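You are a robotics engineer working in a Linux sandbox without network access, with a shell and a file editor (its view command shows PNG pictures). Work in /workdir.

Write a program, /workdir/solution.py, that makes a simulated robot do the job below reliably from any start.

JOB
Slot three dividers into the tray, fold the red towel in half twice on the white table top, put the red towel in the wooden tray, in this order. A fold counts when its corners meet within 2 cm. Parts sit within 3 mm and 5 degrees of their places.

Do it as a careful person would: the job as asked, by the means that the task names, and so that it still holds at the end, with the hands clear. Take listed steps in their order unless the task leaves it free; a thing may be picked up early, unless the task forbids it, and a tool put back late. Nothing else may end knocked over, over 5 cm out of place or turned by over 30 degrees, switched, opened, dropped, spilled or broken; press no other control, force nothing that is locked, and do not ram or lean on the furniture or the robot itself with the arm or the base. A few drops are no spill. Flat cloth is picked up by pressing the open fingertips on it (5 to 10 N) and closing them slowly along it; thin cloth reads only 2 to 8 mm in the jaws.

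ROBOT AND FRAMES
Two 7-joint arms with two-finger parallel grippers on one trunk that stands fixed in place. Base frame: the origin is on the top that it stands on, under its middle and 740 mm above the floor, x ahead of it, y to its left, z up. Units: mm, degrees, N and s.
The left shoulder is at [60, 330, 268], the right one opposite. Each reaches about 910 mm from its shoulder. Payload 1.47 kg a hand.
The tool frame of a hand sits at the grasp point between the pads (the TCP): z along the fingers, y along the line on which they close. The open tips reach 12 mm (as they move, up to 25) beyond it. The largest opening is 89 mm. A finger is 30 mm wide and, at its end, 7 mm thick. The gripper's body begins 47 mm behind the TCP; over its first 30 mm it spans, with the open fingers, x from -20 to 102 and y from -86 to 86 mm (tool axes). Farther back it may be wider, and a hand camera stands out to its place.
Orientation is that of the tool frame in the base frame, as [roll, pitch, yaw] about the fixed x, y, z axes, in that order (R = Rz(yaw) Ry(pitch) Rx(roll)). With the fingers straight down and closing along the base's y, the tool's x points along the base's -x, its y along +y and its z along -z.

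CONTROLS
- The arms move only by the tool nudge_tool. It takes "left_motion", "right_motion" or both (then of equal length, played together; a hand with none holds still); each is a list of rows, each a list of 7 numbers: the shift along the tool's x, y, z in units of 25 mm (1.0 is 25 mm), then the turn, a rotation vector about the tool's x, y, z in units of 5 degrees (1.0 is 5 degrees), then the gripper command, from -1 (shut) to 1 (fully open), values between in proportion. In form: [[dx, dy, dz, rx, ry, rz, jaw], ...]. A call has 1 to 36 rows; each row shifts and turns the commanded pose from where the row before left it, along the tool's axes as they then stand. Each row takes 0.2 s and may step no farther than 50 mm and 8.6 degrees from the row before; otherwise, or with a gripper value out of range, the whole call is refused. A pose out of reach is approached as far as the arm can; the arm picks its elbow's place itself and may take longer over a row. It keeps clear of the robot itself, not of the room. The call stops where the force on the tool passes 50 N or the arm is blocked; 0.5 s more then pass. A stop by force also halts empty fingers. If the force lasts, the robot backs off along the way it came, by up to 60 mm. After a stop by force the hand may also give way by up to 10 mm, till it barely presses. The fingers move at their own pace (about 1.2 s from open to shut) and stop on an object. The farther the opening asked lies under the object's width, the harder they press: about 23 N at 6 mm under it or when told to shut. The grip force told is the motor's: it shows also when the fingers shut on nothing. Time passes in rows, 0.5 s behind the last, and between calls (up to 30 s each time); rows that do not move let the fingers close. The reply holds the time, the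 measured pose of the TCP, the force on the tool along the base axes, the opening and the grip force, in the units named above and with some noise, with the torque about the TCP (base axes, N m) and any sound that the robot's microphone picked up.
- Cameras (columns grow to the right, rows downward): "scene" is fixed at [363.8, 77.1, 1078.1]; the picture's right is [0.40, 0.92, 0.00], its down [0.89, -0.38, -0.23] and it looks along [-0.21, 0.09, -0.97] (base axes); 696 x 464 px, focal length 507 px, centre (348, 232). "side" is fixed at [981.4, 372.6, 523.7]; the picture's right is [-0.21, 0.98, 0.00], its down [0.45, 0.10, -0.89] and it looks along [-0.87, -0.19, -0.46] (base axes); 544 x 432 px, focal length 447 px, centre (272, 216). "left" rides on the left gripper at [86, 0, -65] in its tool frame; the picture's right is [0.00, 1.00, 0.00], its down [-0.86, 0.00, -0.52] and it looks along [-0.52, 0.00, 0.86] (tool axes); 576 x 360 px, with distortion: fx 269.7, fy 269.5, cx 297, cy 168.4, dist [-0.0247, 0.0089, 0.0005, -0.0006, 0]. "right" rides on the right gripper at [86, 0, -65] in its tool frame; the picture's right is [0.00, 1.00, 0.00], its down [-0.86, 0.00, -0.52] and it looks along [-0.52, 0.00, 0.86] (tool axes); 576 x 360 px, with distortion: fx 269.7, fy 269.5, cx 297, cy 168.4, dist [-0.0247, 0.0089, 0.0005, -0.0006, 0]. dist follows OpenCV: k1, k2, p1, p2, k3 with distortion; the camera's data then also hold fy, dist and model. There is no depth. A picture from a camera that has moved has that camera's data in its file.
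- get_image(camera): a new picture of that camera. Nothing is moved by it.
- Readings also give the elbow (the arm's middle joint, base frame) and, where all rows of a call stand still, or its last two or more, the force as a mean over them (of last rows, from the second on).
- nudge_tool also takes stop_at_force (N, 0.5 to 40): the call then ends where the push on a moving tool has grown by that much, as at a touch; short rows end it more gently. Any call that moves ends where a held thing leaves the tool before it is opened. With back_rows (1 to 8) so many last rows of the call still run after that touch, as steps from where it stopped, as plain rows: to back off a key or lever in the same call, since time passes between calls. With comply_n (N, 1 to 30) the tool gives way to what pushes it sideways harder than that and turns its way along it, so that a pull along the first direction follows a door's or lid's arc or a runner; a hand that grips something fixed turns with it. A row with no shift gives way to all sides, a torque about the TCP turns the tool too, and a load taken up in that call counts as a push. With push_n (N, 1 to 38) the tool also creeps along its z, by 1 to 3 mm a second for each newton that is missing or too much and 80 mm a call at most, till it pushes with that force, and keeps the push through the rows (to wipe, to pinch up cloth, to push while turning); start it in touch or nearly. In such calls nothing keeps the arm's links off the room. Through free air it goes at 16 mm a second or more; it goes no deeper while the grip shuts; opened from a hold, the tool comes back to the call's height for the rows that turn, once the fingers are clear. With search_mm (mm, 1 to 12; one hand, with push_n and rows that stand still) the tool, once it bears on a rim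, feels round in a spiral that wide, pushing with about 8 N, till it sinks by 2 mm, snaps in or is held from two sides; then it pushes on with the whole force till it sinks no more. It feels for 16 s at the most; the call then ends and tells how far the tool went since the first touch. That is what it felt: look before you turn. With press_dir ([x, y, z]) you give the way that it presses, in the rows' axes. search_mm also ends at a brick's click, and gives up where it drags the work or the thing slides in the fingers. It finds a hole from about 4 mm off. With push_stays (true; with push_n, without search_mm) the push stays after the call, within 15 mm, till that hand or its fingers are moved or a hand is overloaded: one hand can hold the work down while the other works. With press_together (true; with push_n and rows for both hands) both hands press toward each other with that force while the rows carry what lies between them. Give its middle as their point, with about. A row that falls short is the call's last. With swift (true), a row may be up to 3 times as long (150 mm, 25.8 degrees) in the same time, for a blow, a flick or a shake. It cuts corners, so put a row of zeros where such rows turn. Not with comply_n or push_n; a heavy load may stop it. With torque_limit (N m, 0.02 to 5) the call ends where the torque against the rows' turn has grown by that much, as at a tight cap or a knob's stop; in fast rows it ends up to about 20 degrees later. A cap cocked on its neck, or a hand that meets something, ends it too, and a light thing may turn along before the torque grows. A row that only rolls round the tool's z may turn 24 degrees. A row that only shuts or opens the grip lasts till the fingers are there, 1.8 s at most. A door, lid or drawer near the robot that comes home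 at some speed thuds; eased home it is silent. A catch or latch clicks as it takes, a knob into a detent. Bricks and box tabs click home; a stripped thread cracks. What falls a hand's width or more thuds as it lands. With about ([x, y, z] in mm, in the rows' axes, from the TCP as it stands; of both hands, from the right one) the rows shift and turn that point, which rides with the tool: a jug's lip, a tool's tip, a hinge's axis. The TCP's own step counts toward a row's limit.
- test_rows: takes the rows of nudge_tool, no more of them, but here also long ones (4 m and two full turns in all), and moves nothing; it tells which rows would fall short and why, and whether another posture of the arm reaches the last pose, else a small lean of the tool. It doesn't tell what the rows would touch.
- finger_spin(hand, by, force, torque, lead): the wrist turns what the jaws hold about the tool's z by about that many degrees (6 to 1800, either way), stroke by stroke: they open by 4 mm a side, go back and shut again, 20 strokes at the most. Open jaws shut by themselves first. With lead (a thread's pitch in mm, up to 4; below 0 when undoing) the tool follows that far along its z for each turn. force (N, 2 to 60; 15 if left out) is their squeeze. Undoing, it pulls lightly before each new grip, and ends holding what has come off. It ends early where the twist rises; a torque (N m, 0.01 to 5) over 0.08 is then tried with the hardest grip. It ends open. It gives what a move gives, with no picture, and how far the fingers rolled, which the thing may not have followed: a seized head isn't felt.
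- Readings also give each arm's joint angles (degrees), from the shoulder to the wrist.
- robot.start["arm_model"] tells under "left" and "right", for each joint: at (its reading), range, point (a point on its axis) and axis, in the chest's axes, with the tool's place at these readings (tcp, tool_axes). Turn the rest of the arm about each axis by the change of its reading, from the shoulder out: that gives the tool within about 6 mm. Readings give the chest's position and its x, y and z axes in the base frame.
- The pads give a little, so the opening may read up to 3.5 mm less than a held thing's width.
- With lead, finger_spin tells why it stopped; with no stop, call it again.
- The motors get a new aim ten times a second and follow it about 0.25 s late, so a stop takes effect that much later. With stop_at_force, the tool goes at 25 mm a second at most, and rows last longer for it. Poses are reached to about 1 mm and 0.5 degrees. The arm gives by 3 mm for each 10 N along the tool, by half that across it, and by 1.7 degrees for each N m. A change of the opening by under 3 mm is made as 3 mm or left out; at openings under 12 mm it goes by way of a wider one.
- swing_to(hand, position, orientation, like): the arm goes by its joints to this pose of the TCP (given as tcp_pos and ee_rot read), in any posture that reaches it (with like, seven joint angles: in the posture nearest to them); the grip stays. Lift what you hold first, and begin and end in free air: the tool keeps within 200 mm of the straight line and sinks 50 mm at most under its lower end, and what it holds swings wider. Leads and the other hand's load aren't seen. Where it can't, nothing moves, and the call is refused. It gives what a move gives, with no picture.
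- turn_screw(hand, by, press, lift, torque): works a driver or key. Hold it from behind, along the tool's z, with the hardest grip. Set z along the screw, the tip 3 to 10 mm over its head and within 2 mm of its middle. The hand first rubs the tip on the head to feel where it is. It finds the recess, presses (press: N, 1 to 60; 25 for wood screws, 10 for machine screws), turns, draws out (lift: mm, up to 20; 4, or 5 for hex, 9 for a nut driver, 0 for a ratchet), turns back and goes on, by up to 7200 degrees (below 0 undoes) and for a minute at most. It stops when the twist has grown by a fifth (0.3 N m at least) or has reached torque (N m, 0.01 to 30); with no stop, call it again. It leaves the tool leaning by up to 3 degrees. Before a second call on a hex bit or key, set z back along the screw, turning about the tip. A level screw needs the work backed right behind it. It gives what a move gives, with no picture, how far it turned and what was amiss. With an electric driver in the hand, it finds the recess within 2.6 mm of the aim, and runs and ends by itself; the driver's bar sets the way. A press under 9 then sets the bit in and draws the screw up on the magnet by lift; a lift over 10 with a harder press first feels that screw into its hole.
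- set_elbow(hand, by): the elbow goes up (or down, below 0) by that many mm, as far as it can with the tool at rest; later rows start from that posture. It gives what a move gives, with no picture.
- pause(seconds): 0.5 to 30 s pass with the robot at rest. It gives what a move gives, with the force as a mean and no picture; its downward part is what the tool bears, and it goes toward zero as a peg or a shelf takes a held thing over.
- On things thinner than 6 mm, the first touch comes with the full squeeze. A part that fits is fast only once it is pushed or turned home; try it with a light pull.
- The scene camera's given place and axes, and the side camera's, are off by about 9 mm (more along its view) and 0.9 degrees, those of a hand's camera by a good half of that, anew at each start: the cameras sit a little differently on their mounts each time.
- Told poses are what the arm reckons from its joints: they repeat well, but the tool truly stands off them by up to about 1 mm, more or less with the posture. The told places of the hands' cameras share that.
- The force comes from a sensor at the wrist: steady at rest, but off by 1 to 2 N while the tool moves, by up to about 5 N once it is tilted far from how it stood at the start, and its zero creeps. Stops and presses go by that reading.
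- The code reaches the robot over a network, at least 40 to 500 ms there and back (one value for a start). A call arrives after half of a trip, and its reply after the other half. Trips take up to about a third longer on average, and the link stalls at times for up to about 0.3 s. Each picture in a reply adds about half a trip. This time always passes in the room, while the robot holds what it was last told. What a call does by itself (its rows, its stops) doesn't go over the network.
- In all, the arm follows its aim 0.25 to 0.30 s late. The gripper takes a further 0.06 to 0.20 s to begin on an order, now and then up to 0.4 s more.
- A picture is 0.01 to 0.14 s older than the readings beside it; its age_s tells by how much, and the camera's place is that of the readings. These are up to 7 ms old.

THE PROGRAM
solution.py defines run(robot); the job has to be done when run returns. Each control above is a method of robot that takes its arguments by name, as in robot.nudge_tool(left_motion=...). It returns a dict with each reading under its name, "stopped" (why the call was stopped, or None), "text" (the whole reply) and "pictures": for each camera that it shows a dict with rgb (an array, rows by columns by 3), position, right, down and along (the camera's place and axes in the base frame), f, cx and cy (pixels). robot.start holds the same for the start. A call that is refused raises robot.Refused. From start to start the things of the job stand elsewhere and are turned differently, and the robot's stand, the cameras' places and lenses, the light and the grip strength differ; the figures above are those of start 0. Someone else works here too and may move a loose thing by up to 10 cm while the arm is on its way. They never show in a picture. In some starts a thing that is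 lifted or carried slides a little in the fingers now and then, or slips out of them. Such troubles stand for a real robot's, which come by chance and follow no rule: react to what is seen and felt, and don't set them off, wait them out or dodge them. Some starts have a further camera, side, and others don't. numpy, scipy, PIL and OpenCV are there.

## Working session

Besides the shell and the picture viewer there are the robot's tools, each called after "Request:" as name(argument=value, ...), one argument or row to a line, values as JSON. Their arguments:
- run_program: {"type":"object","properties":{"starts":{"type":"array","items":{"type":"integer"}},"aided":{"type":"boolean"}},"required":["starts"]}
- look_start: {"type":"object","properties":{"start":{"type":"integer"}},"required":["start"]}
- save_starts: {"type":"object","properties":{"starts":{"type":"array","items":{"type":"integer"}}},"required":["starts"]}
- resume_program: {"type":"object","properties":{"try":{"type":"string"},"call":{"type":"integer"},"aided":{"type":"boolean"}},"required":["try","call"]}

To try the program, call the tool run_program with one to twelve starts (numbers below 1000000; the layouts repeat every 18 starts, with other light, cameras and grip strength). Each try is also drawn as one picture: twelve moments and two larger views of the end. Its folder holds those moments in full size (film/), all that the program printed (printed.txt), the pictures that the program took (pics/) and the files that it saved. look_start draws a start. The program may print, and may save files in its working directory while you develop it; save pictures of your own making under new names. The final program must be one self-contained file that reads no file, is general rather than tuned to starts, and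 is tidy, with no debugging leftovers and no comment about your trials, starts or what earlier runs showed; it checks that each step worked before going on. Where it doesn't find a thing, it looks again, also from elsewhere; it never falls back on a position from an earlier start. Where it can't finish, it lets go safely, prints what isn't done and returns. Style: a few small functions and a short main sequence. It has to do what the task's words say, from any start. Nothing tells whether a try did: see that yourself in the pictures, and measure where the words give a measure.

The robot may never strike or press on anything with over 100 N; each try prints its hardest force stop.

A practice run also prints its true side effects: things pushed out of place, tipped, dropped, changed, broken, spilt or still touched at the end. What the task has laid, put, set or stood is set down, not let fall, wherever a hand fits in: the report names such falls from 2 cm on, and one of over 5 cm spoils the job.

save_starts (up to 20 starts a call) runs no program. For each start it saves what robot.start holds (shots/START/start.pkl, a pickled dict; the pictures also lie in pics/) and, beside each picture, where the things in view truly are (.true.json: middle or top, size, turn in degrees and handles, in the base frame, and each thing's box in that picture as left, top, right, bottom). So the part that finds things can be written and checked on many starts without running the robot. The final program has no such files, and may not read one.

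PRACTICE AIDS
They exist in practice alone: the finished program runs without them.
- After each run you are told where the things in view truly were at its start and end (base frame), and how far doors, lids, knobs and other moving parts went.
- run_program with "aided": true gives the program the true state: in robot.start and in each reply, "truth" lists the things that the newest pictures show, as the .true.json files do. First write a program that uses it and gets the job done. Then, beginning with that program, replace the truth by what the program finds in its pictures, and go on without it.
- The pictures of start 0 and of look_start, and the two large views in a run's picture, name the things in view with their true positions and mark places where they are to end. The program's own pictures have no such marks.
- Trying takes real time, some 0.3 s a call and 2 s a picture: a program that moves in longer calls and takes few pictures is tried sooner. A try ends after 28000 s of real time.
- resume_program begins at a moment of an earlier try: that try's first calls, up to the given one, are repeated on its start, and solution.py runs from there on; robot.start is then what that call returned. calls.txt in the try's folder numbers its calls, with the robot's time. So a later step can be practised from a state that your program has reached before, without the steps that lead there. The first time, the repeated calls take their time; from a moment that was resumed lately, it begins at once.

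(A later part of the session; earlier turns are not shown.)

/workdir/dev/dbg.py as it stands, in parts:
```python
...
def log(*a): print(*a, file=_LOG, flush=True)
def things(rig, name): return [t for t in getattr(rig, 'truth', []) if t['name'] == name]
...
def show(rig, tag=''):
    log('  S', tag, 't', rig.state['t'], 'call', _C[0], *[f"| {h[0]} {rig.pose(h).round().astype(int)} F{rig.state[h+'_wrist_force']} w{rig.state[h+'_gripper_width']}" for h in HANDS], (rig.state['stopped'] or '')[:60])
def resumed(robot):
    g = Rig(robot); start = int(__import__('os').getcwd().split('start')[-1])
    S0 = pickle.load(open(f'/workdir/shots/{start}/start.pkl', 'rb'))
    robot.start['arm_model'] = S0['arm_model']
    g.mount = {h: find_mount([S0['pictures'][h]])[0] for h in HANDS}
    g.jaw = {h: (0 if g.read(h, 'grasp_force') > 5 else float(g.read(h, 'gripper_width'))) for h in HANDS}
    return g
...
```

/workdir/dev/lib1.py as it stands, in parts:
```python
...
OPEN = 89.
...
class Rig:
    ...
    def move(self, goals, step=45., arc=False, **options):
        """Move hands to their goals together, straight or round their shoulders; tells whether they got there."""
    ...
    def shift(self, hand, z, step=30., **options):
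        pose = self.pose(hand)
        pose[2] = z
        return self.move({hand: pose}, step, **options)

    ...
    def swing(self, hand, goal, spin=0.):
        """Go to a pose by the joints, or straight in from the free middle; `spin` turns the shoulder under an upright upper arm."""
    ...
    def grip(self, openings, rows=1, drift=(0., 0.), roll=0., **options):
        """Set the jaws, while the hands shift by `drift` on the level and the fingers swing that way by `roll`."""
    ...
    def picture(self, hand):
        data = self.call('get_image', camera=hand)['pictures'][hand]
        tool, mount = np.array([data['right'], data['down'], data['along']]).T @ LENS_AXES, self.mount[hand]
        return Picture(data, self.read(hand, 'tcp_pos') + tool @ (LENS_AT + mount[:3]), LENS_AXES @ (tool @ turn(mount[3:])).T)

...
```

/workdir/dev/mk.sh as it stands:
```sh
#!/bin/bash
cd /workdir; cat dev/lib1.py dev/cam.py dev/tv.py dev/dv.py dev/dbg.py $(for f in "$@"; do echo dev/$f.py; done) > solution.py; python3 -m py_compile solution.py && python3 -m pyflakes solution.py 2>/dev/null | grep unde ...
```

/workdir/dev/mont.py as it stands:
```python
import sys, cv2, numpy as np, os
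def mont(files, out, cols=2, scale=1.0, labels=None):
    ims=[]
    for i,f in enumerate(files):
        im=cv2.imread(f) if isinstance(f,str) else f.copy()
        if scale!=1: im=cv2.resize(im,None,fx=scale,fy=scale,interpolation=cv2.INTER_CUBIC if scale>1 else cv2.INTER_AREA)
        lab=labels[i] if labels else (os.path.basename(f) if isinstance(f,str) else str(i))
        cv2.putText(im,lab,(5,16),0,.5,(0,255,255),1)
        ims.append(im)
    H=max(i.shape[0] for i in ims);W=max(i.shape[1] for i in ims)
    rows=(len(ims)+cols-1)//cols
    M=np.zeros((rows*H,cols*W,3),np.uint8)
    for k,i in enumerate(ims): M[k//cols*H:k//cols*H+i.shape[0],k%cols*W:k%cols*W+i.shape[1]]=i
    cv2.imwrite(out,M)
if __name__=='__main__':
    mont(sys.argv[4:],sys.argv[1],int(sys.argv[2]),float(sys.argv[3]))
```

```bash
cd /workdir; cat > dev/xi.py <<'E'
@guarded
def run(robot):
    rig = resumed(robot); rig.truth = robot.start.get('truth', [])
    h = 'left'
    rig.jaw[h] = 0
    rig.swing(h, [365, 140, 100, 0]); rig.grip({h: 0})
    def corner():
        return np.array(things(rig, 'red towel')[0]['own_corners'])
    def sweep(x, tip, y0, y1):
        rig.move({h: [x, y0, 70, 0]}, 25)
        rig.move({h: [x, y0, 25.5 + tip, 0]}, 14)
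        rig.move({h: [x, y1, 25.5 + tip, 0]}, 6)
        rig.move({h: [x, y1, 70, 0]}, 14); rig.picture(h, 'lifted')
    sweep(365, 9, 150, 250)
    for span, least in ((48, 24), (48, 10)):
        c = corner()[0]
        rig.jaw[h] = span
        x, y = c[0] - 14, c[1] - 14 - span / 2
        rig.move({h: [x, y - 22, 60, 0]}, 10); rig.grip({h: span}, 2)
        rig.move({h: [x, y - 22, 38, 0]}, 10)
        rig.move({h: [x, y, 33, 0]}, 5)
        rig.move({h: [x, y, 10, 0]}, 4, stop_at_force=3)
        rig.grip({h: span}, 3, push_n=5); show(rig, 'down'); rig.picture(h, 'down')
        rig.grip({h: least}, 8, (0, -(span - least) / 2), push_n=5); show(rig, 'tent'); rig.picture(h, 'tent')
        rig.grip({h: span}, 8, (0, (span - least) / 2), push_n=5); show(rig, 'flat'); rig.picture(h, 'flat')
        rig.shift(h, 75, 8); rig.picture(h, 'lifted')
    rig.grip({h: OPEN})
    rig.shift(h, 130)
    rig.swing(h, [350, 320, 110, -90, 30]); rig.picture(h, 'sideview')
E
dev/mk.sh tow xi
```

```text
(no output)
```

Request:
resume_program(
  try="076_start8",
  call=207,
  aided=true,
)

```text
start 8: the program ran to its end; ended at 431 s after 37 calls; force stops 0; side effects: none; picture: runs/083_start8/film.png
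truly, at the start (base frame, mm): tray divider middle [262.0, -159.0, 30.0], turned 145.0 degrees; tray divider middle [284.0, -126.0, 30.0], turned 145.0 degrees; tray divider middle [307.0, -93.0, 30.0], turned 145.0 degrees; red towel middle [210.0, 162.0, 20.0], its own corners [[270.0, 258.0, 1.0], [165.0, 260.0, 3.0], [83.0, 53.0, 1.0], [297.0, 104.0, 1.0]], 28% lying open; white table top top [100.0, 200.0, 0.0], turned 90.0 degrees; wooden tray top [274.0, 550.0, 6.0], turned 90.0 degrees; wooden tray middle [222.0, 550.0, 20.0], turned 90.0 degrees; slotted block middle [284.0, -126.0, 11.0], turned 145.0 degrees
truly, at the end (base frame, mm): tray divider middle [262.0, -159.0, 30.0], turned 145.0 degrees; tray divider middle [284.0, -126.0, 30.0], turned 145.0 degrees; tray divider middle [307.0, -93.0, 30.0], turned 145.0 degrees; red towel middle [329.0, 146.0, 5.0], its own corners [[423.0, 234.0, 9.0], [429.0, 225.0, 1.0], [424.0, 235.0, 1.0], [425.0, 220.0, 19.0]], 26% lying open; white table top top [100.0, 200.0, 0.0], turned 90.0 degrees; wooden tray top [274.0, 550.0, 6.0], turned 90.0 degrees; wooden tray middle [222.0, 550.0, 20.0], turned 90.0 degrees
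```

```bash
cd /workdir; cut -c1-170 runs/083*/log.txt; python3 dev/sv.py '083*' 4 'snap_00[1-9]*' 0.7 >/dev/null; cat dev/sv.py
```

```text
  T #1 lifted t 393.1 call 7 ([[421, 234, 11], [428, 225, 1], [423, 236, 1], [419, 212, 24]], 0.26, 25.0, 'spread', 33)
  S down t 402.2 call 13 | l [408 196  28   0   0   0] F[1.3, -0.3, 3.7] w48.4 | r [ 320 -480  400    0   10    0] F[-0.4, 0.0, 0.8] w29.7 
  T #2 down t 402.2 call 14 ([[422, 235, 3], [429, 226, 2], [424, 235, 1], [422, 233, 4]], 0.26, 25.0, 'spread', 11)
  S tent t 404.7 call 15 | l [408 184  30   0   0   0] F[0.6, 1.7, 4.9] w24.4 | r [ 320 -480  400    0   10    0] F[-0.3, 0.0, 0.4] w29.7 
  T #3 tent t 404.7 call 16 ([[421, 225, 7], [428, 217, 2], [423, 226, 1], [423, 208, 4]], 0.25, 25.0, 'spread', 18)
  S flat t 407.1 call 17 | l [408 196  28   0   0   0] F[0.3, -0.8, 4.1] w47.6 | r [ 320 -480  400    0   10    0] F[-0.3, 0.0, 0.7] w29.7 
  T #4 flat t 407.1 call 18 ([[421, 236, 3], [428, 226, 2], [424, 236, 1], [423, 230, 4]], 0.26, 24.0, 'spread', 12)
  T #5 lifted t 409.1 call 20 ([[422, 235, 8], [428, 225, 1], [424, 235, 1], [425, 221, 20]], 0.26, 25.0, 'spread', 23)
  S down t 417.2 call 26 | l [408 197  28   0   0   0] F[0.3, 0.9, 3.8] w47.6 | r [ 320 -480  400    0   10    0] F[-0.1, 0.0, 0.7] w29.7 
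  T #6 down t 417.2 call 27 ([[422, 235, 2], [429, 225, 2], [424, 235, 1], [426, 230, 7]], 0.26, 25.0, 'spread', 12)
  S tent t 419.6 call 28 | l [409 179  30   0   0   0] F[0.6, 1.6, 4.5] w10.4 | r [ 320 -480  400    0   10    0] F[-0.3, 0.0, 0.6] w29.7 
  T #7 tent t 419.6 call 29 ([[421, 228, 8], [428, 219, 2], [423, 228, 1], [426, 195, 8]], 0.25, 24.0, 'spread', 33)
  S flat t 422.0 call 30 | l [409 196  28   0   0   0] F[0.5, -0.8, 3.9] w47.6 | r [ 320 -480  400    0   10    0] F[-0.3, 0.0, 0.6] w29.7 
  T #8 flat t 422.0 call 31 ([[423, 235, 3], [429, 225, 2], [425, 235, 1], [426, 228, 6]], 0.26, 24.0, 'spread', 11)
  T #9 lifted t 424.0 call 33 ([[423, 234, 9], [429, 225, 1], [424, 235, 1], [425, 220, 19]], 0.26, 25.0, 'spread', 23)
  T #10 sideview t 430.8 call 37 ([[423, 234, 9], [429, 225, 1], [424, 235, 1], [425, 220, 19]], 0.26, 25.0, 'spread', 23)
# raw snaps: sv.py runs cols pats scale
exec(open('/workdir/dev/base.py').read())
cols=int(sys.argv[2]); sc=float(sys.argv[4]) if len(sys.argv)>4 else 1
ims=[];labs=[]
for f in files(sys.argv[1],sys.argv[3]):
    s,pic=load(f); C=own(s); im=pic.data['rgb'][:,:,::-1]; k=sc*(.78 if 'scene' in f else 1)
    im=cv2.resize(np.clip(im*(200/np.percentile(im,90)),0,255).astype(np.uint8),None,fx=k,fy=k,interpolation=cv2.INTER_AREA)
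    if C is not None:
        for i,(u,v) in enumerate((pic.project(C)*k).clip(-999,2999).astype(int).tolist()):
            cv2.circle(im,(u,v),2,(0,255,0),-1); cv2.putText(im,str(i),(u+5,v),0,.5,(255,0,0),1)
    ims.append(im); labs.append(f.split('/')[-2].split('_start')[1]+' '+f.split('/')[-1][5:-4])
mont(ims,'/workdir/view/a.png',cols,1,labs)Traceback (most recent call last):
  File "/workdir/dev/sv.py", line 12, in <module>
    mont(ims,'/workdir/view/a.png',cols,1,labs)
    ~~~~^^^^^^^^^^^^^^^^^^^^^^^^^^^^^^^^^^^^^^^
  File "/workdir/dev/mont.py", line 10, in mont
    H=max(i.shape[0] for i in ims);W=max(i.shape[1] for i in ims)
ValueError: max() iterable argument is empty
```

```bash
cd /workdir; grep -E "corner Corner|length|double|rect|taut" runs/040_start8/log.txt | cut -c1-200 | head -12; for r in 059 060 061 062 063 064 065; do echo == $r; grep -h " T " runs/${r}_*/log.txt | sed -n '1p;$p' | cut -c1-150; done; echo; grep -h " T " runs/076_start8/log.txt | head -8 | cut -c1-150; grep -h " T " runs/079_start8/log.txt runs/080_start8/log.txt| cut -c1-150
```

```text
  S taut t 291.6 call 27 | l [350 295 271  85   0] F[0.4, -0.8, -0.1] w2.8 | r [350   5 270 -85   0] F[-0.4, 1.3, 0.4] w2.8 
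  T #4 double t 291.6 call 28 ([[351, -11, 47], [344, 310, 49], [335, 318, 47], [335, 5, 53]], 0.06, 263.0)
  T #5 double t 297.4 call 31 ([[520, -12, 26], [517, 309, 28], [507, 318, 27], [503, 5, 33]], 0.08, 243.0)
== 059
  T #1 begin t 315.0 call 1 ([[415, -11, 2], [416, 312, 1], [414, 321, 1], [415, -6, 1]], 0.51, 9.0, 'spread', 332)
  T #30 end t 663.6 call 208 ([[425, 504, 9], [293, 521, 7], [323, 496, 7], [336, 523, 15]], 0.23, 49.0, 'spread', 133)
== 060
== 061
== 062
== 063
  T #1 fourfold t 361.0 call 19 ([[400, 142, 74], [396, 241, 83], [400, 235, 71], [392, 147, 75]], 0.17, 203.0, 'spread', 99)
  T #3 run t 385.1 call 31 ([[420, 60, 1], [400, 165, 5], [414, 154, 1], [417, 64, 15]], 0.27, 45.0, 'spread', 106)
== 064
  T #1 pinched t 347.2 call 13 ([[420, 31, 2], [420, 270, 2], [417, 286, 1], [420, 35, 1]], 0.4, 51.0, 'spread', 255)
  T #1 pinched t 347.2 call 13 ([[420, 31, 2], [420, 270, 2], [417, 286, 1], [420, 35, 1]], 0.4, 51.0, 'spread', 255)
== 065
  T #1 start t 315.0 call 1 ([[415, -11, 2], [416, 312, 1], [414, 321, 1], [415, -6, 1]], 0.51, 9.0, 'spread', 332)
  T #1 start t 315.0 call 1 ([[415, -11, 2], [416, 312, 1], [414, 321, 1], [415, -6, 1]], 0.51, 9.0, 'spread', 332)

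  T #1 secondfold t 317.4 call 3 ([[415, -11, 2], [416, 312, 1], [414, 321, 1], [415, -6, 1]], 0.51, 9.0, 'spread', 332)
  T #2 pinched t 353.5 call 20 ([[402, 30, 16], [414, 314, 1], [411, 325, 1], [405, 31, 13]], 0.46, 45.0, 'spread', 295)
  T #3 secondfold t 361.3 call 25 ([[398, 79, 56], [425, 189, 1], [423, 201, 1], [401, 80, 54]], 0.29, 85.0, 'spread', 136)
  T #4 secondfold t 361.3 call 26 ([[398, 79, 56], [425, 189, 1], [423, 201, 1], [401, 80, 53]], 0.29, 85.0, 'spread', 136)
  T #5 laid t 366.7 call 29 ([[407, 139, 18], [425, 196, 1], [422, 208, 1], [410, 138, 16]], 0.26, 38.0, 'spread', 72)
  T #6 off t 370.6 call 32 ([[419, 203, 18], [425, 195, 1], [422, 207, 1], [418, 159, 21]], 0.26, 22.0, 'spread', 52)
  T #7 secondfold t 381.4 call 38 ([[419, 203, 18], [425, 195, 1], [422, 207, 1], [418, 159, 21]], 0.26, 22.0, 'spread', 52)
  T #1 secondfold t 317.4 call 3 ([[415, -11, 2], [416, 312, 1], [414, 321, 1], [415, -6, 1]], 0.51, 9.0, 'spread', 332)
  T #2 pinched t 334.8 call 12 ([[412, 9, 22], [416, 307, 1], [414, 316, 1], [409, 19, 20]], 0.48, 36.0, 'spread', 307)
  T #3 secondfold t 342.6 call 17 ([[409, 82, 64], [408, 202, 1], [406, 211, 1], [406, 91, 61]], 0.29, 75.0, 'spread', 143)
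  T #4 secondfold t 342.6 call 18 ([[409, 81, 64], [408, 202, 1], [406, 211, 1], [406, 91, 61]], 0.29, 75.0, 'spread', 144)
  T #5 laid t 348.6 call 21 ([[403, 177, 23], [410, 202, 1], [409, 211, 1], [401, 183, 15]], 0.26, 32.0, 'spread', 40)
  T #6 off t 352.3 call 24 ([[403, 213, 18], [411, 204, 1], [409, 212, 1], [400, 187, 10]], 0.26, 27.0, 'spread', 28)
  T #7 secondfold t 364.3 call 30 ([[403, 213, 18], [411, 204, 1], [409, 212, 1], [400, 187, 10]], 0.26, 27.0, 'spread', 28)
  T #1 mid t 390.2 call 6 ([[419, 204, 15], [425, 195, 1], [422, 207, 1], [421, 185, 13]], 0.26, 22.0, 'spread', 25)
  T #2 lifted t 394.3 call 9 ([[419, 203, 17], [425, 195, 1], [422, 207, 1], [419, 171, 24]], 0.26, 24.0, 'spread', 42)
  T #3 mid t 399.2 call 13 ([[420, 206, 12], [425, 196, 1], [422, 207, 1], [422, 186, 9]], 0.26, 22.0, 'spread', 22)
  T #4 lifted t 403.4 call 16 ([[420, 204, 16], [425, 196, 1], [422, 207, 1], [420, 174, 23]], 0.26, 23.0, 'spread', 39)
  T #5 mid t 408.0 call 20 ([[420, 206, 9], [426, 197, 1], [423, 207, 1], [423, 187, 6]], 0.26, 22.0, 'spread', 20)
  T #6 lifted t 412.1 call 23 ([[420, 205, 13], [426, 196, 1], [422, 207, 1], [421, 176, 22]], 0.26, 22.0, 'spread', 37)
  T #7 mid t 416.9 call 27 ([[420, 207, 10], [426, 197, 1], [423, 207, 1], [419, 188, 22]], 0.26, 22.0, 'spread', 28)
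  T #8 lifted t 421.1 call 30 ([[419, 252, 11], [426, 244, 1], [421, 253, 1], [424, 235, 22]], 0.26, 24.0, 'spread', 27)
  T #9 sideview t 428.2 call 34 ([[419, 252, 11], [426, 244, 1], [421, 253, 1], [424, 235, 22]], 0.26, 24.0, 'spread', 27)
```

```bash
cd /workdir; head -3 runs/040_start8/calls.txt | cut -c1-200; grep -vE "SHORT|ELBOW" runs/033_start8/log.txt | cut -c1-175 | head -60
```

```text
1 4.3 s swing_to
2 4.4 s get_image
3 6.6 s swing_to
  T #1 park t 4.3 call 2 ([[270, 258, 1], [165, 260, 3], [83, 53, 1], [297, 104, 1]], 0.28, 69.0)
  T #2 park t 8.6 call 5 ([[270, 258, 1], [165, 260, 3], [83, 53, 1], [297, 104, 1]], 0.28, 69.0)
  T #3 unfold t 14.1 call 9 ([[270, 258, 1], [165, 260, 3], [83, 53, 1], [297, 104, 1]], 0.28, 69.0)
corners [([262.0, 311.0], -122, 2, 'left', 1.41, 26)]
  S heap t 29.6 call 16 | l [197 143  53 -54   0] F[0.1, -0.3, -0.1] w2.0 | r [ 320 -480  400    0   10] F[0.1, -0.4, 0.0] w88.8 
  T #4 side t 40.7 call 21 ([[323, 84, 326], [319, 46, 432], [324, 74, 504], [396, 12, 378]], 0.11, 688.0)
  T #5 side t 42.4 call 23 ([[322, 84, 326], [318, 46, 432], [324, 74, 504], [395, 12, 378]], 0.11, 688.0)
  T #6 side t 44.0 call 25 ([[322, 85, 326], [319, 46, 432], [324, 74, 504], [397, 13, 378]], 0.11, 688.0)
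  T #7 side t 45.7 call 27 ([[322, 84, 326], [319, 46, 432], [324, 75, 504], [396, 12, 378]], 0.11, 688.0)
lowest (array([317.3,  85.1, 335.2]), [35.26729, 47.432884, 56.701653])
  T #8 side t 54.4 call 31 ([[396, 69, 321], [359, 82, 429], [388, 91, 505], [295, 16, 366]], 0.11, 680.0)
  T #9 side t 56.1 call 33 ([[397, 68, 321], [360, 82, 429], [388, 91, 505], [296, 15, 366]], 0.11, 680.0)
  T #10 side t 57.7 call 35 ([[396, 69, 321], [359, 82, 429], [388, 91, 505], [296, 15, 366]], 0.11, 680.0)
lowest (array([396. ,  72. , 321.7]), [38.9089, 29.927794, 20.031364])
  T #11 air t 61.4 call 38 ([[395, 69, 321], [359, 82, 429], [388, 91, 505], [296, 15, 366]], 0.11, 680.0)
  S air t 63.6 call 39 | l [329  69 690 241  20] F[-1.4, 0.6, -1.6] w2.0 | r [399  69 332 -50 -90] F[-1.4, -0.3, -0.7] w1.7 
length 368.2918796768064
  T #12 side t 87.2 call 48 ([[336, 77, 697], [317, 163, 386], [312, 118, 149], [393, 101, 279]], 0.09, 697.0)
  T #13 side t 88.9 call 50 ([[336, 78, 697], [316, 163, 386], [311, 118, 149], [392, 103, 279]], 0.09, 697.0)
  T #14 side t 90.5 call 52 ([[336, 77, 697], [314, 162, 386], [308, 117, 149], [391, 105, 280]], 0.09, 697.0)
  T #15 side t 92.1 call 54 ([[336, 77, 697], [315, 163, 386], [308, 118, 149], [391, 105, 280]], 0.09, 697.0)
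lowest (array([309.4, 117.7, 152.2]), [43.625755, 27.883736, 7.1273174])
  T #16 air t 95.5 call 57 ([[336, 77, 697], [315, 163, 386], [311, 118, 149], [392, 104, 280]], 0.09, 697.0)
  S air t 97.8 call 58 | l [312 122 162  50 -90] F[2.4, 1.6, -1.5] w2.0 | r [330  70 690  55  20] F[-0.7, -0.9, -0.1] w1.7 
length 537.8416189521195
stretch 543.8416189521195 [0.0, 0.2, 0.2, 0.2, 0.3, 0.5, 0.7]
  S taut t 109.9 call 67 | l [350 412 400  85   0] F[0.3, -0.9, -0.4] w2.0 | r [ 350 -132  400  -85    0] F[-0.1, 0.6, 0.1] w1.7 
  T #17 freecorner t 119.2 call 71 ([[270, -137, 125], [389, 82, 1], [269, 421, 125], [387, 203, 1]], 0.33, 143.0)
  T #18 freecorner t 119.2 call 72 ([[270, -137, 125], [389, 82, 1], [270, 421, 125], [387, 203, 1]], 0.33, 143.0)
spots {'left': array([392. , 215.9]), 'right': array([395.3,  96.9])}
  T #19 findcorner t 129.0 call 79 ([[270, -137, 125], [402, 73, 1], [245, 340, 2], [381, 194, 1]], 0.45, 135.0)
close [([426.0, 76.0], -175, 1, 'left', 0.74, 16)]
  S pinched t 142.2 call 84 | l [379  80  56  50   0] F[0.3, 0.0, -0.4] w2.5 | r [ 270 -129  130  -85    0] F[0.3, 0.0, 0.1] w1.7 
stretch 290 [0.2, 0.2, 0.2, 0.8, 4.6]
  S taut t 153.1 call 91 | l [351 304 480  85   0] F[0.6, -4.3, -0.1] w2.5 | r [350  16 479 -85   0] F[-0.5, 4.9, 0.4] w1.7 
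  T #20 curtain t 159.1 call 94 ([[481, 10, 454], [483, 320, 421], [501, 334, 52], [489, 24, 71]], 0.08, 465.0)
  T #21 half t 164.3 call 96 ([[251, 11, 230], [242, 321, 198], [430, 337, 1], [411, 32, 1]], 0.48, 240.0)
ends [([426.0, 335.0], -137, 2, 'left', 2.16, 6)]
  T #22 half t 164.3 call 97 ([[252, 11, 231], [242, 321, 198], [430, 337, 1], [411, 32, 1]], 0.48, 240.0)
ends [([424.0, 15.0], 135, 3, None, 0.54, 15), ([424.0, 14.0], 135, 3, None, 0.59, 15)]
  S half t 164.3 call 97 | l [250 302 235  81   0] F[2.1, -1.7, 0.1] w2.5 | r [250  19 235 -80   0] F[-0.5, 2.5, 0.1] w1.7 
  T #23 findcorner t 180.3 call 105 ([[246, 13, 5], [228, 318, 6], [429, 337, 1], [410, 32, 1]], 0.58, 21.0)
close [([427.0, 336.0], -136, 2, 'left', 0.59, 0)]
  S pinched t 194.7 call 110 | l [397 316  57  90   0] F[0.6, 0.4, -0.3] w2.5 | r [ 319 -480  400    0   10] F[-0.2, 0.0, 0.5] w45.1 
  T #24 findcorner t 200.6 call 114 ([[251, 22, 5], [244, 324, 5], [394, 345, 26], [416, 42, 1]], 0.54, 46.0)
close [([432.0, 25.0], 136, 3, None, 0.55, 15)]
  S pinched t 213.7 call 119 | l [397 316  57  90   0] F[0.8, 0.5, -0.2] w2.5 | r [394  51  55 -89   0] F[-0.3, -0.1, 0.1] w2.5 
stretch 282 [0.0, 0.0, 0.2, 3.8]
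  S taut t 222.7 call 125 | l [350 300 479  85   0] F[0.6, -3.8, -0.3] w2.5 | r [350  21 480 -85   0] F[-0.1, 3.8, 0.1] w2.5 
  T #25 curtain t 228.7 call 128 ([[466, -1, 54], [460, 311, 63], [479, 325, 425], [481, 9, 419]], 0.06, 452.0)
  T #26 half t 234.1 call 130 ([[405, -3, 1], [403, 309, 13], [241, 325, 203], [253, 8, 196]], 0.48, 228.0)
ends [([415.0, 319.0], -135, 2, 'left', 1.98, 2)]
  T #27 half t 234.1 call 131 ([[405, -3, 1], [403, 309, 13], [241, 325, 203], [253, 8, 196]], 0.48, 228.0)
ends [([430.0, -2.0], 134, 0, 'right', 0.9, 1)]
  S half t 234.1 call 131 | l [250 297 235  80   0] F[1.8, 0.3, 0.0] w2.0 | r [250  24 237 -80   0] F[-0.1, 0.2, 0.0] w2.5 
  S landed t 241.1 call 132 | l [367 297  34  92   0] F[0.0, -1.0, 0.9] w2.0 | r [374  23  34 -87   0] F[-0.3, 0.9, 1.6] w2.5 
  T #28 landed t 241.1 call 133 ([[406, -3, 1], [406, 307, 12], [368, 321, 1], [373, 13, 3]], 0.41, 35.0)
  T #29 landed t 241.1 call 134 ([[406, -3, 1], [406, 307, 12], [367, 321, 1], [373, 13, 3]], 0.41, 35.0)
  T #30 flatten t 255.6 call 141 ([[391, -8, 1], [409, 305, 12], [382, 318, 7], [365, 14, 2]], 0.41, 28.0)
  T #31 folded t 255.6 call 142 ([[391, -8, 1], [409, 305, 12], [382, 318, 7], [365, 14, 2]], 0.41, 28.0)
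```

```bash
cd /workdir; python3 - <<'E'
import glob,re,ast,numpy as np,collections
seen=set()
for f in sorted(glob.glob('runs/*/log.txt')):
    for l in open(f):
        m=re.search(r'T (#\d+ \w+).*?\((\[\[.*?\]\]), ([\d.]+), ([\d.]+)',l)
        if m and float(m[3])>.86:
            C=np.array(ast.literal_eval(m[2]),float); d=lambda i,j:int(np.linalg.norm(C[i]-C[j]))
            key=(f,tuple((C//15).ravel()))
            if key in seen: continue
            seen.add(key); print(f.split('/')[1],m[1],m[3],'d02',d(0,2),'d13',d(1,3),'sides',d(0,1),d(1,2),d(2,3),d(3,0),'z',C[:,2].astype(int))
g=collections.defaultdict(list)
for f in sorted(glob.glob('runs/*/log.txt')):
    for l in open(f):
        m=re.search(r"close \[\(\[.*?\], -?\d+, (\d), \S+, ([\d.]+), (\d+)\)",l)
        if m and float(m[2])<1.1: g[m[1]].append(int(m[3]))
        m=re.search(r"name=(\d), flaw=([\d.]+), gap=([\d.]+)",l)
        if m and float(m[2])<1.1: g[m[1]].append(int(float(m[3])))
for k in sorted(g): print(k,g[k])
E
```

```text
020_start16 #1 pinched 0.88 d02 395 d13 454 sides 192 392 304 317 z [18  1  5 22]
0 [7, 3, 9, 4, 9, 3]
1 [3, 3, 2, 3, 2, 1, 16, 1, 3]
2 [0, 0, 2, 1, 0]
3 [6, 2, 15, 14, 2, 15]
```

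```bash
cd /workdir; for r in 040_start8 053_start11 053_start12 053_start3; do echo == $r; grep -E " T .*(frontend|firstfold|double|secondfold|front)|corner |^rect|SETBACK" runs/$r/log.txt | cut -c1-200 | head -24; done; ls runs | sed -n '34,56p' | tr '\n' ' '
```

```text
== 040_start8
  T #4 double t 291.6 call 28 ([[351, -11, 47], [344, 310, 49], [335, 318, 47], [335, 5, 53]], 0.06, 263.0)
  T #5 double t 297.4 call 31 ([[520, -12, 26], [517, 309, 28], [507, 318, 27], [503, 5, 33]], 0.08, 243.0)
== 053_start11
SETBACK the towel slipped or was out of reach
  T #36 freecorner t 267.1 call 143 ([[391, -85, 4], [262, 136, 123], [407, -194, 1], [259, -413, 117]], 0.34, 144.0)
  T #37 freecorner t 267.1 call 144 ([[391, -85, 4], [262, 136, 123], [407, -194, 1], [259, -413, 117]], 0.34, 144.0)
corner Corner(point=array([ 415.9, -199.2]), inward=-172.14852525682693, name=2, flaw=0.65747404, gap=0.0)
  T #39 frontend t 341.8 call 179 ([[463, -359, 2], [510, -40, 1], [234, -21, 3], [179, -329, 3]], 0.82, 20.0)
  T #40 firstfold t 347.1 call 182 ([[463, -359, 2], [510, -40, 1], [234, -21, 3], [179, -329, 3]], 0.82, 20.0)
  T #41 firstfold t 355.4 call 186 ([[463, -359, 2], [510, -40, 1], [234, -21, 3], [179, -329, 3]], 0.82, 20.0)
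  T #42 double t 396.2 call 201 ([[537, -343, 84], [531, -27, 29], [494, 28, 30], [464, -270, 1]], 0.11, 242.0)
  T #43 secondfold t 416.0 call 210 ([[356, -346, 1], [413, -27, 3], [406, 36, 1], [448, -280, 1]], 0.56, 19.0)
rect [ 315.  -150.7] 5.9618449211120605 [231.4 346.5] 0.9385937204529805
SETBACK the first fold was not true
  T #67 freecorner t 632.1 call 324 ([[261, 136, 135], [390, -75, 1], [259, -417, 116], [405, -206, 4]], 0.32, 145.0)
  T #68 freecorner t 632.1 call 325 ([[261, 136, 135], [390, -75, 1], [259, -417, 116], [405, -206, 4]], 0.32, 145.0)
corner Corner(point=array([ 414.7, -211.6]), inward=-173.8179544756793, name=3, flaw=0.5914545, gap=2.8284271247462)
  T #70 frontend t 711.1 call 359 ([[474, 14, 1], [461, -301, 1], [200, -299, 4], [219, 1, 3]], 0.74, 33.0)
  T #71 firstfold t 717.2 call 362 ([[474, 14, 1], [461, -301, 1], [200, -299, 4], [219, 1, 3]], 0.74, 33.0)
  T #72 firstfold t 725.6 call 366 ([[474, 14, 1], [461, -301, 1], [200, -299, 4], [219, 1, 3]], 0.74, 33.0)
SETBACK the towel did not lie flat
== 053_start12
  T #15 freecorner t 144.1 call 70 ([[260, 136, 125], [336, -59, 2], [263, -419, 134], [361, -206, 1]], 0.26, 150.0)
  T #16 freecorner t 144.1 call 71 ([[260, 136, 125], [336, -59, 2], [263, -419, 134], [361, -206, 1]], 0.26, 150.0)
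corner Corner(point=array([ 396.4, -211.5]), inward=-170.89180781039016, name=3, flaw=0.64625585, gap=15.799321571039222)
  T #18 frontend t 221.7 call 102 ([[464, 9, 6], [438, -308, 2], [180, -292, 3], [197, 3, 3]], 0.71, 33.0)
  T #19 firstfold t 228.2 call 105 ([[464, 9, 6], [438, -308, 2], [180, -292, 3], [197, 3, 3]], 0.71, 33.0)
  T #20 firstfold t 236.9 call 109 ([[464, 9, 6], [438, -308, 2], [180, -292, 3], [197, 3, 3]], 0.71, 33.0)
  T #21 double t 276.1 call 126 ([[495, -78, 5], [489, -324, 64], [493, -246, 2], [470, 2, 137]], 0.15, 240.0)
  T #22 secondfold t 297.4 call 135 ([[487, -103, 5], [364, -354, 2], [423, -255, 5], [275, 14, 5]], 0.52, 29.0)
rect [ 326.2 -163.5] 0.8904972672462463 [245.9 345.4] 0.8080493595996157
SETBACK the first fold was not true
SETBACK two opposite corners were not caught
SETBACK two opposite corners were not caught
== 053_start3
  T #15 freecorner t 138.0 call 79 ([[394, 57, 8], [261, -129, 118], [378, 246, 1], [260, 418, 115]], 0.32, 149.0)
  T #16 freecorner t 138.0 call 80 ([[394, 57, 8], [261, -129, 118], [378, 246, 1], [259, 417, 114]], 0.32, 148.0)
corner Corner(point=array([404.5,  42.8]), inward=174.56810964701583, name=0, flaw=0.6448886, gap=3.081197167002868)
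  T #18 frontend t 201.0 call 110 ([[174, 295, 1], [207, 47, 39], [341, 57, 1], [465, 280, -44]], 0.5, 46.0)
  T #19 firstfold t 205.9 call 113 ([[174, 295, 1], [207, 47, 39], [341, 57, 1], [465, 280, -44]], 0.5, 46.0)
  T #20 firstfold t 213.6 call 117 ([[174, 295, 1], [207, 47, 39], [341, 57, 1], [465, 280, -44]], 0.5, 46.0)
SETBACK the towel did not lie flat
SETBACK the towel slipped or was out of reach
SETBACK two opposite corners were not caught
010_start17 010_start4 010_start6 011_start4 012_start1 012_start12 012_start13 012_start16 012_start3 012_start4 012_start6 012_start9 013_start16 014_start16 015_start16 016_start16 017_start16 018_start16 019_start0 019_start1 019_start12 019_start16 019_start3 
```

```bash
cd /workdir; grep -n "def lay_out" -A12 runs/053_start11/solution.py; sed -n '/def files/,/^$/p' dev/base.py; python3 dev/sv.py '053*' 3 'frontend' 0.8; grep -E "taut|front|stripe" runs/053_start1[12]/log.txt | cut -c1-220
```

```text
708:def lay_out(rig, middle):
709-    """Lay the towel, held by a short edge, flat on the table by drawing it backward."""
710-    carry(rig, [abreast(350, middle, 200, 200, 70)], 20)
711-    span = stretch(rig, middle, 240, 318, 480)
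712-    need(span < 312, 'a long edge was taken for a short one')
713-    carry(rig, [abreast(555, middle, span, 455)])
714-    rig.call('pause', seconds=2.)
715-    carry(rig, [abreast(x, middle, span, z, 80) for x, z in ((335, 325), (270, 210), (190, 80))])
716-    let_go(rig, middle)
717-
718-
719-def front_end(rig, hand, middle):
720-    """How far ahead the laid towel reaches; a part that hangs over the table's edge is seen at 45 degrees, as if flat."""
def files(runs,pats):
    return [f for r in runs.split(',') for d in sorted(glob.glob('/workdir/runs/'+r)) for f in sorted(glob.glob(d+'/snap_*')) if any(p in f.split('/')[-1] for p in pats.split(','))]
runs/053_start11/log.txt:  S taut 538 t 257.1 call 139 | l [350 130 400  85   0   0] F[0.1, -2.1, 0.0] w1.5 | r [ 350 -409  400  -85    0    0] F[0.1, 1.2, -0.1] w1.5 
runs/053_start11/log.txt:  S taut 294 t 311.8 call 167 | l [350  -4 480  85   0   0] F[-0.6, -2.3, 0.6] w1.5 | r [ 350 -297  480  -85    0    0] F[-0.6, 2.3, -0.3] w1.5 
runs/053_start11/log.txt:  T #39 frontend t 341.8 call 179 ([[463, -359, 2], [510, -40, 1], [234, -21, 3], [179, -329, 3]], 0.82, 20.0)
runs/053_start11/log.txt:front 500.9998661693754 -0.040345702
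runs/053_start11/log.txt:stripe [ 286. -310.] [ 286.  -335.3] -97.22524511133838 3.9659727064831394 0.2330355840335733
runs/053_start11/log.txt:stripe [289.9  10. ] [289.9 -11.9] 83.80914383322899 2.6523263018488086 0.22872138867777642
runs/053_start11/log.txt:  S taut 289 t 389.9 call 198 | l [350  -6 270  85   0   0] F[-0.2, -2.9, 0.6] w2.4 | r [ 350 -294  270  -85    0    0] F[0.1, 2.3, -0.5] w2.4 
runs/053_start11/log.txt:  S taut 550 t 622.2 call 320 | l [350 134 400  85   0   0] F[0.0, -1.1, 0.7] w1.5 | r [ 349 -415  400  -85    0    0] F[-0.1, 0.7, -0.3] w1.5 
runs/053_start11/log.txt:  S taut 288 t 680.5 call 347 | l [349  -6 480  85   0   0] F[-0.5, -2.5, 0.7] w2.0 | r [ 350 -294  481  -85    0    0] F[-0.2, 2.1, -0.3] w1.5 
runs/053_start11/log.txt:  T #70 frontend t 711.1 call 359 ([[474, 14, 1], [461, -301, 1], [200, -299, 4], [219, 1, 3]], 0.74, 33.0)
runs/053_start11/log.txt:front 468.00070889231336 -0.04896757
runs/053_start11/log.txt:stripe [ 253. -310.] [ 253.  -304.5] -92.1430408781668 -13.624341124585227 0.22181392158378452
runs/053_start11/log.txt:stripe [239.4  10. ] [239.4  19.3] 87.14512826426832 -15.257865940676753 0.02032835034908891
runs/053_start12/log.txt:  S taut 538 t 133.7 call 66 | l [350 128 399  85   0   0] F[0.0, -1.2, -0.1] w1.9 | r [ 350 -409  401  -85    0    0] F[0.3, 1.1, -0.3] w1.6 
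runs/053_start12/log.txt:  S taut 270 t 189.4 call 90 | l [350 -15 479  85   0   0] F[0.0, -0.8, -0.3] w2.8 | r [ 350 -285  480  -85    0    0] F[-0.1, 1.3, -0.1] w1.6 
runs/053_start12/log.txt:  T #18 frontend t 221.7 call 102 ([[464, 9, 6], [438, -308, 2], [180, -292, 3], [197, 3, 3]], 0.71, 33.0)
runs/053_start12/log.txt:front 455.0 -0.09839718
runs/053_start12/log.txt:stripe [ 240. -310.] [ 240.  -297.9] -94.1691695887752 19.952261724078372 0.22545381076563134
runs/053_start12/log.txt:stripe [259.9  10. ] [259.9  21. ] 87.3809880212617 15.323717795599766 0.15131441558742917
runs/053_start12/log.txt:  S taut 301 t 269.6 call 123 | l [350   1 270  85   0   0] F[-0.3, 0.0, -0.2] w2.8 | r [ 350 -301  271  -85    0    0] F[-0.8, 0.4, -0.3] w2.8 
```

View /workdir/view/a.png

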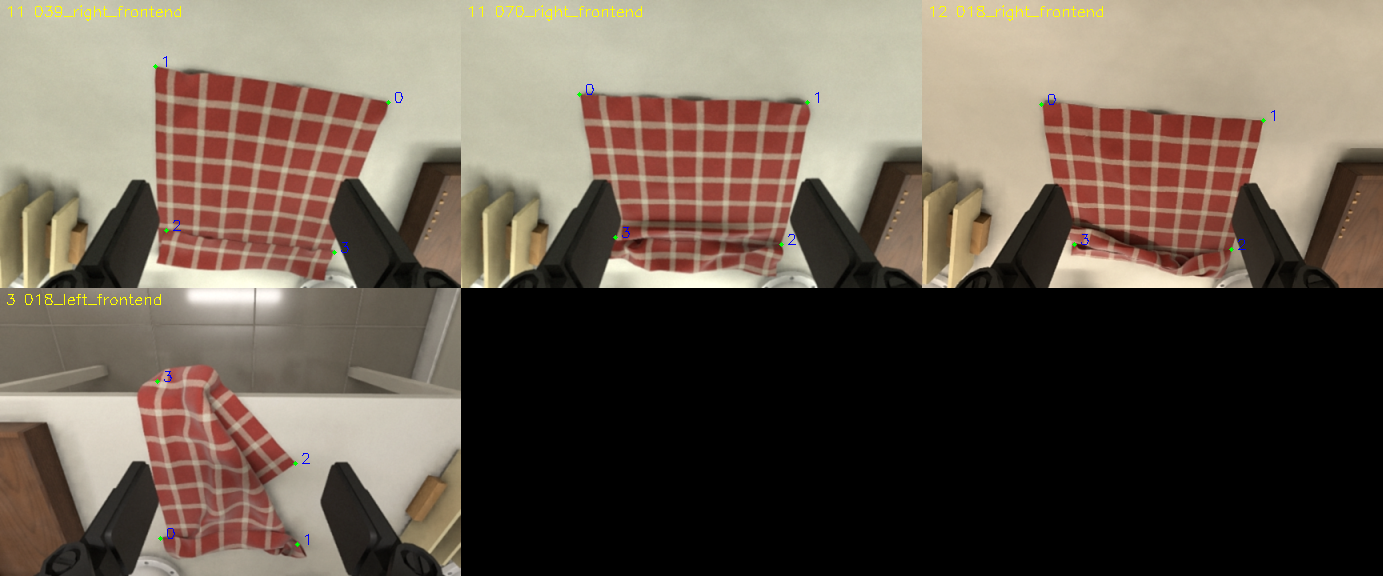

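```bash
cd /workdir; for r in 053_start12 053_start3; do echo == $r; grep -E "SETBACK|ATTEMPT|^length|^lowest|STOP|SHORT|REFUSED| S (air|heap|taut)" runs/$r/log.txt | sed -e 's/array//g; s/F\[[^]]*\]//g; s/  */ /g; s/call [0-9]*//' | cut -c1-135 | head -62; done
```

```text
== 053_start12
ATTEMPT 0 8.8
 S heap t 30.1  | l [320 480 400 0 10 0] w88.7 | r [280 -70 53 50 0 0] w1.9 
lowest (([315.4, 11. , 309.9]), [38.990147, 32.261353, 38.04059])
 S air t 59.9  | l [316 16 350 76 -90 0] w1.9 | r [311 -68 690 46 20 0] w1.9 
length 380.12887148530297
lowest (([303. , -59.4, 146.6]), [47.83183, 54.899208, 55.914276])
lowest (([374.7, -78.8, 159.7]), [31.248363, 36.74095, 42.27628])
 S air t 116.5  | l [ 309 -70 689 -123 20 0] w1.9 | r [373 -83 200 -97 -90 0] w1.6 
length 530.2766455666027
 S taut 538 t 133.7  | l [350 128 399 85 0 0] w1.9 | r [ 350 -409 401 -85 0 0] w1.6 
 S taut 270 t 189.4  | l [350 -15 479 85 0 0] w2.8 | r [ 350 -285 480 -85 0 0] w1.6 
 S taut 301 t 269.6  | l [350 1 270 85 0 0] w2.8 | r [ 350 -301 271 -85 0 0] w2.8 
SETBACK the first fold was not true
ATTEMPT 1 297.4
 S heap t 314.5  | l [320 480 400 0 10 0] w60.1 | r [ 330 -180 52 29 0 0] w0.0 
 S heap t 319.9  | l [320 480 400 0 10 0] w60.1 | r [ 330 -180 42 29 0 0] w0.0 
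lowest (([372.9, -10.9, 481.6]), [59.123924, 61.0, 75.59462])
lowest (([318.2, -4.4, 465.2]), [60.610207, 73.54663, 52.689354])
lowest (([345.9, -96.7, 463.5]), [37.912197, 46.242233, 60.514297])
 S air t 406.6  | l [345 -91 504 97 -90 0] w1.9 | r [310 -70 691 -19 20 0] w3.1 
length 226.48268215595243
lowest (([303.9, -16.8, 239.5]), [57.718254, 51.58647, 45.24946])
lowest (([341.4, -12.8, 248. ]), [57.5317, 50.987427, 40.389725])
 S air t 461.3  | l [ 310 -70 689 -123 20 0] w1.9 | r [344 -17 288 -55 -90 0] w1.9 
length 441.96566979186275
lowest (([328.4, -49.1, 196.7]), [29.425, 31.398746, 37.436733])
 S air t 506.9  | l [328 -43 237 97 -90 0] w2.5 | r [310 -70 690 46 20 0] w1.9 
length 493.331087473719
lowest (([247.4, -82.5, 182.2]), [57.516205, 59.62246, 50.194935])
lowest (([253.7, -36.2, 193.7]), [17.23906, 33.0484, 45.630337])
SHORT 558.1 right hand out of reach, approached as far as the arm can: row 9 (row 9: the arm would meet the robot's body; short by 4.0 
SHORT 559.3 right hand out of reach, approached as far as the arm can: row 1 (row 1: the arm would meet the robot's body; short by 22.0
 S air t 563.2  | l [ 310 -70 690 -123 20 0] w2.5 | r [ 262 -134 233 -92 -86 0] w0.0 
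lowest (([246.1, -89.6, 182.8]), [57.08689, 55.47011, 43.780357])
lowest (([252.1, -35.8, 193.2]), [14.516873, 31.953815, 44.9452])
SHORT 603.5 right hand out of reach, approached as far as the arm can: row 9 (row 9: the arm would meet the robot's body; short by 4.0 
SHORT 604.7 right hand out of reach, approached as far as the arm can: row 1 (row 1: the arm would meet the robot's body; short by 22.0
 S air t 608.7  | l [ 309 -70 690 -123 20 0] w2.5 | r [ 261 -134 233 -92 -86 0] w0.0 
lowest (([245.7, -89.8, 182.9]), [57.125313, 57.47955, 44.874836])
lowest (([252.9, -35.3, 194.2]), [13.53421, 30.862827, 45.06476])
SHORT 648.9 right hand out of reach, approached as far as the arm can: row 9 (row 9: the arm would meet the robot's body; short by 4.0 
SHORT 650.1 right hand out of reach, approached as far as the arm can: row 1 (row 1: the arm would meet the robot's body; short by 19.0
 S air t 654.3  | l [ 310 -70 690 -123 21 0] w2.5 | r [ 262 -130 234 -92 -87 0] w0.0 
lowest (([246.4, -89.4, 182.1]), [55.960457, 57.488247, 43.2978])
lowest (([252. , -37.6, 194.2]), [12.22975, 30.681482, 43.49482])
SHORT 696.2 right hand out of reach, approached as far as the arm can: row 10 (row 10: the arm would meet the robot's body; short by 19
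SHORT 697.4 right hand out of reach, approached as far as the arm can: row 1 (row 1: the arm would meet the robot's body; short by 22.0
 S air t 701.6  | l [ 310 -70 690 -123 20 0] w2.5 | r [ 261 -135 234 -92 -86 0] w0.0 
SETBACK two opposite corners were not caught
ATTEMPT 2 701.6
lowest (([245.8, -89.2, 182.1]), [56.563118, 57.419643, 45.128117])
lowest (([252.7, -39.2, 193.5]), [12.241262, 29.239386, 42.883865])
SHORT 745.0 right hand out of reach, approached as far as the arm can: row 9 (row 9: the arm would meet the robot's body; short by 5.0 
SHORT 746.3 right hand out of reach, approached as far as the arm can: row 1 (row 1: the arm would meet the robot's body; short by 21.0
 S air t 750.5  | l [ 310 -71 690 -123 20 0] w2.5 | r [ 262 -135 234 -92 -86 0] w0.0 
lowest (([244.9, -89.3, 182. ]), [55.74689, 56.324173, 44.13744])
lowest (([252.6, -29.8, 193.4]), [19.351198, 36.95147, 47.624825])
SHORT 792.5 right hand out of reach, approached as far as the arm can: row 9 (row 9: the arm would meet the robot's body; short by 5.0 
SHORT 793.8 right hand out of reach, approached as far as the arm can: row 1 (row 1: the arm would meet the robot's body; short by 23.0
 S air t 797.9  | l [ 310 -70 690 -123 20 0] w2.5 | r [ 262 -129 234 -92 -86 0] w0.0 
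lowest (([243.5, -90.9, 186.8]), [59.145096, 56.806217, 38.162292])
lowest (([253.2, -32.6, 193. ]), [19.274662, 36.986336, 48.54853])
== 053_start3
ATTEMPT 0 9.6
 S heap t 24.0  | l [221 -60 53 -68 0 0] w0.0 | r [ 320 -480 400 0 10 0] w88.8 
 S heap t 28.5  | l [220 -60 42 -68 0 0] w0.0 | r [ 320 -480 400 0 10 0] w88.8 
lowest (([298. , 133.1, 216.9]), [48.91269, 57.892586, 56.262928])
lowest (([357.3, 115.5, 217.3]), [56.790474, 51.769337, 38.949047])
 S air t 78.7  | l [ 310 70 690 -111 20 0] w11.1 | r [359 111 258 -55 -90 0] w1.6 
length 472.67171687749993
lowest (([246.7, 74.6, 160.2]), [28.04576, 7.054707, 25.049294])
 S air t 116.5  | l [248 80 200 76 -90 0] w1.6 | r [309 71 690 58 20 0] w1.6 
length 529.7954604717049
 S taut 532 t 128.5  | l [350 406 399 85 0 0] w1.6 | r [ 350 -126 400 -85 0 0] w1.6 
STOP 160.0 stopped in row 12 (left hand): the held thing left the tool; the commanded pose is now the measured one
 S taut 258 t 172.6  | l [350 279 480 85 0 0] w1.9 | r [350 21 480 -85 0 0] w1.6 
SETBACK the towel did not lie flat
ATTEMPT 1 213.6
 S heap t 233.0  | l [350 190 52 -26 0 0] w1.1 | r [ 320 -480 400 0 10 0] w88.8 
lowest (([302.6, 84.2, 377.4]), [80.23302, 88.80486, 91.0])
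STOP 252.0 stopped in row 3 (left hand): the held thing left the tool; the commanded pose is now the measured one
SETBACK the towel slipped or was out of reach
ATTEMPT 2 252.0
 S heap t 274.6  | l [370 60 53 -41 0 0] w4.1 | r [ 320 -480 400 0 10 0] w88.8 
lowest (([387.1, 45.5, 455.5]), [56.40958, 55.83763, 47.52044])
lowest (([338.6, -6.2, 442.4]), [22.849525, 34.779617, 48.324856])
 S air t 311.9  | l [ 310 70 690 -111 20 0] w3.5 | r [337 -11 483 -97 -90 0] w1.6 
length 247.55937651171348
lowest (([248.5, 83.6, 166.9]), [10.297477, 22.140743, 43.650444])
SHORT 344.4 left hand out of reach, approached as far as the arm can: row 10 (row 10: the arm would meet the robot's body; short by 16.
SHORT 345.3 left hand out of reach, approached as far as the arm can: row 1 (row 1: the arm would meet the robot's body; short by 21.0 
 S air t 348.9  | l [251 175 206 93 -88 0] w0.0 | r [310 70 690 58 20 0] w1.6 
lowest (([246.2, 83.2, 166.8]), [12.463429, 22.252518, 43.96386])
SHORT 366.8 left hand out of reach, approached as far as the arm can: row 10 (row 10: the arm would meet the robot's body; short by 18.
SHORT 367.8 left hand out of reach, approached as far as the arm can: row 1 (row 1: the arm would meet the robot's body; short by 21.0 
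 S air t 371.4  | l [251 174 207 93 -87 0] w0.0 | r [310 70 690 58 20 0] w1.6 
lowest (([249.3, 87.7, 167.7]), [13.856495, 21.731804, 43.051476])
SHORT 389.0 left hand out of reach, approached as far as the arm can: row 10 (row 10: the arm would meet the robot's body; short by 16.
SHORT 389.9 left hand out of reach, approached as far as the arm can: row 1 (row 1: the arm would meet the robot's body; short by 19.0 
 S air t 393.6  | l [252 176 208 94 -87 0] w0.0 | r [310 69 690 58 20 0] w1.6 
lowest (([247.6, 83. , 165.3]), [14.0715885, 20.343735, 43.776054])
SHORT 411.5 left hand out of reach, approached as far as the arm can: row 10 (row 10: the arm would meet the robot's body; short by 17.
SHORT 412.4 left hand out of reach, approached as far as the arm can: row 1 (row 1: the arm would meet the robot's body; short by 21.0 
 S air t 416.0  | l [252 174 204 94 -87 0] w0.0 | r [310 70 689 58 20 0] w1.6 
lowest (([247.1, 79. , 165.9]), [13.793016, 19.83926, 44.252827])
SHORT 434.0 left hand out of reach, approached as far as the arm can: row 10 (row 10: the arm would meet the robot's body; short by 18.
SHORT 435.0 left hand out of reach, approached as far as the arm can: row 1 (row 1: the arm would meet the robot's body; short by 22.0 
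 S air t 438.3  | l [251 172 206 94 -87 0] w0.0 | r [311 70 690 58 20 0] w1.6 
lowest (([247.6, 82.8, 166.3]), [14.09919, 18.628838, 42.73659])
SHORT 455.8 left hand out of reach, approached as far as the arm can: row 10 (row 10: the arm would meet the robot's body; short by 17.
SHORT 456.8 left hand out of reach, approached as far as the arm can: row 1 (row 1: the arm would meet the robot's body; short by 19.0 
 S air t 460.4  | l [251 172 206 93 -88 0] w0.0 | r [310 70 690 58 20 0] w1.6 
SETBACK two opposite corners were not caught
```

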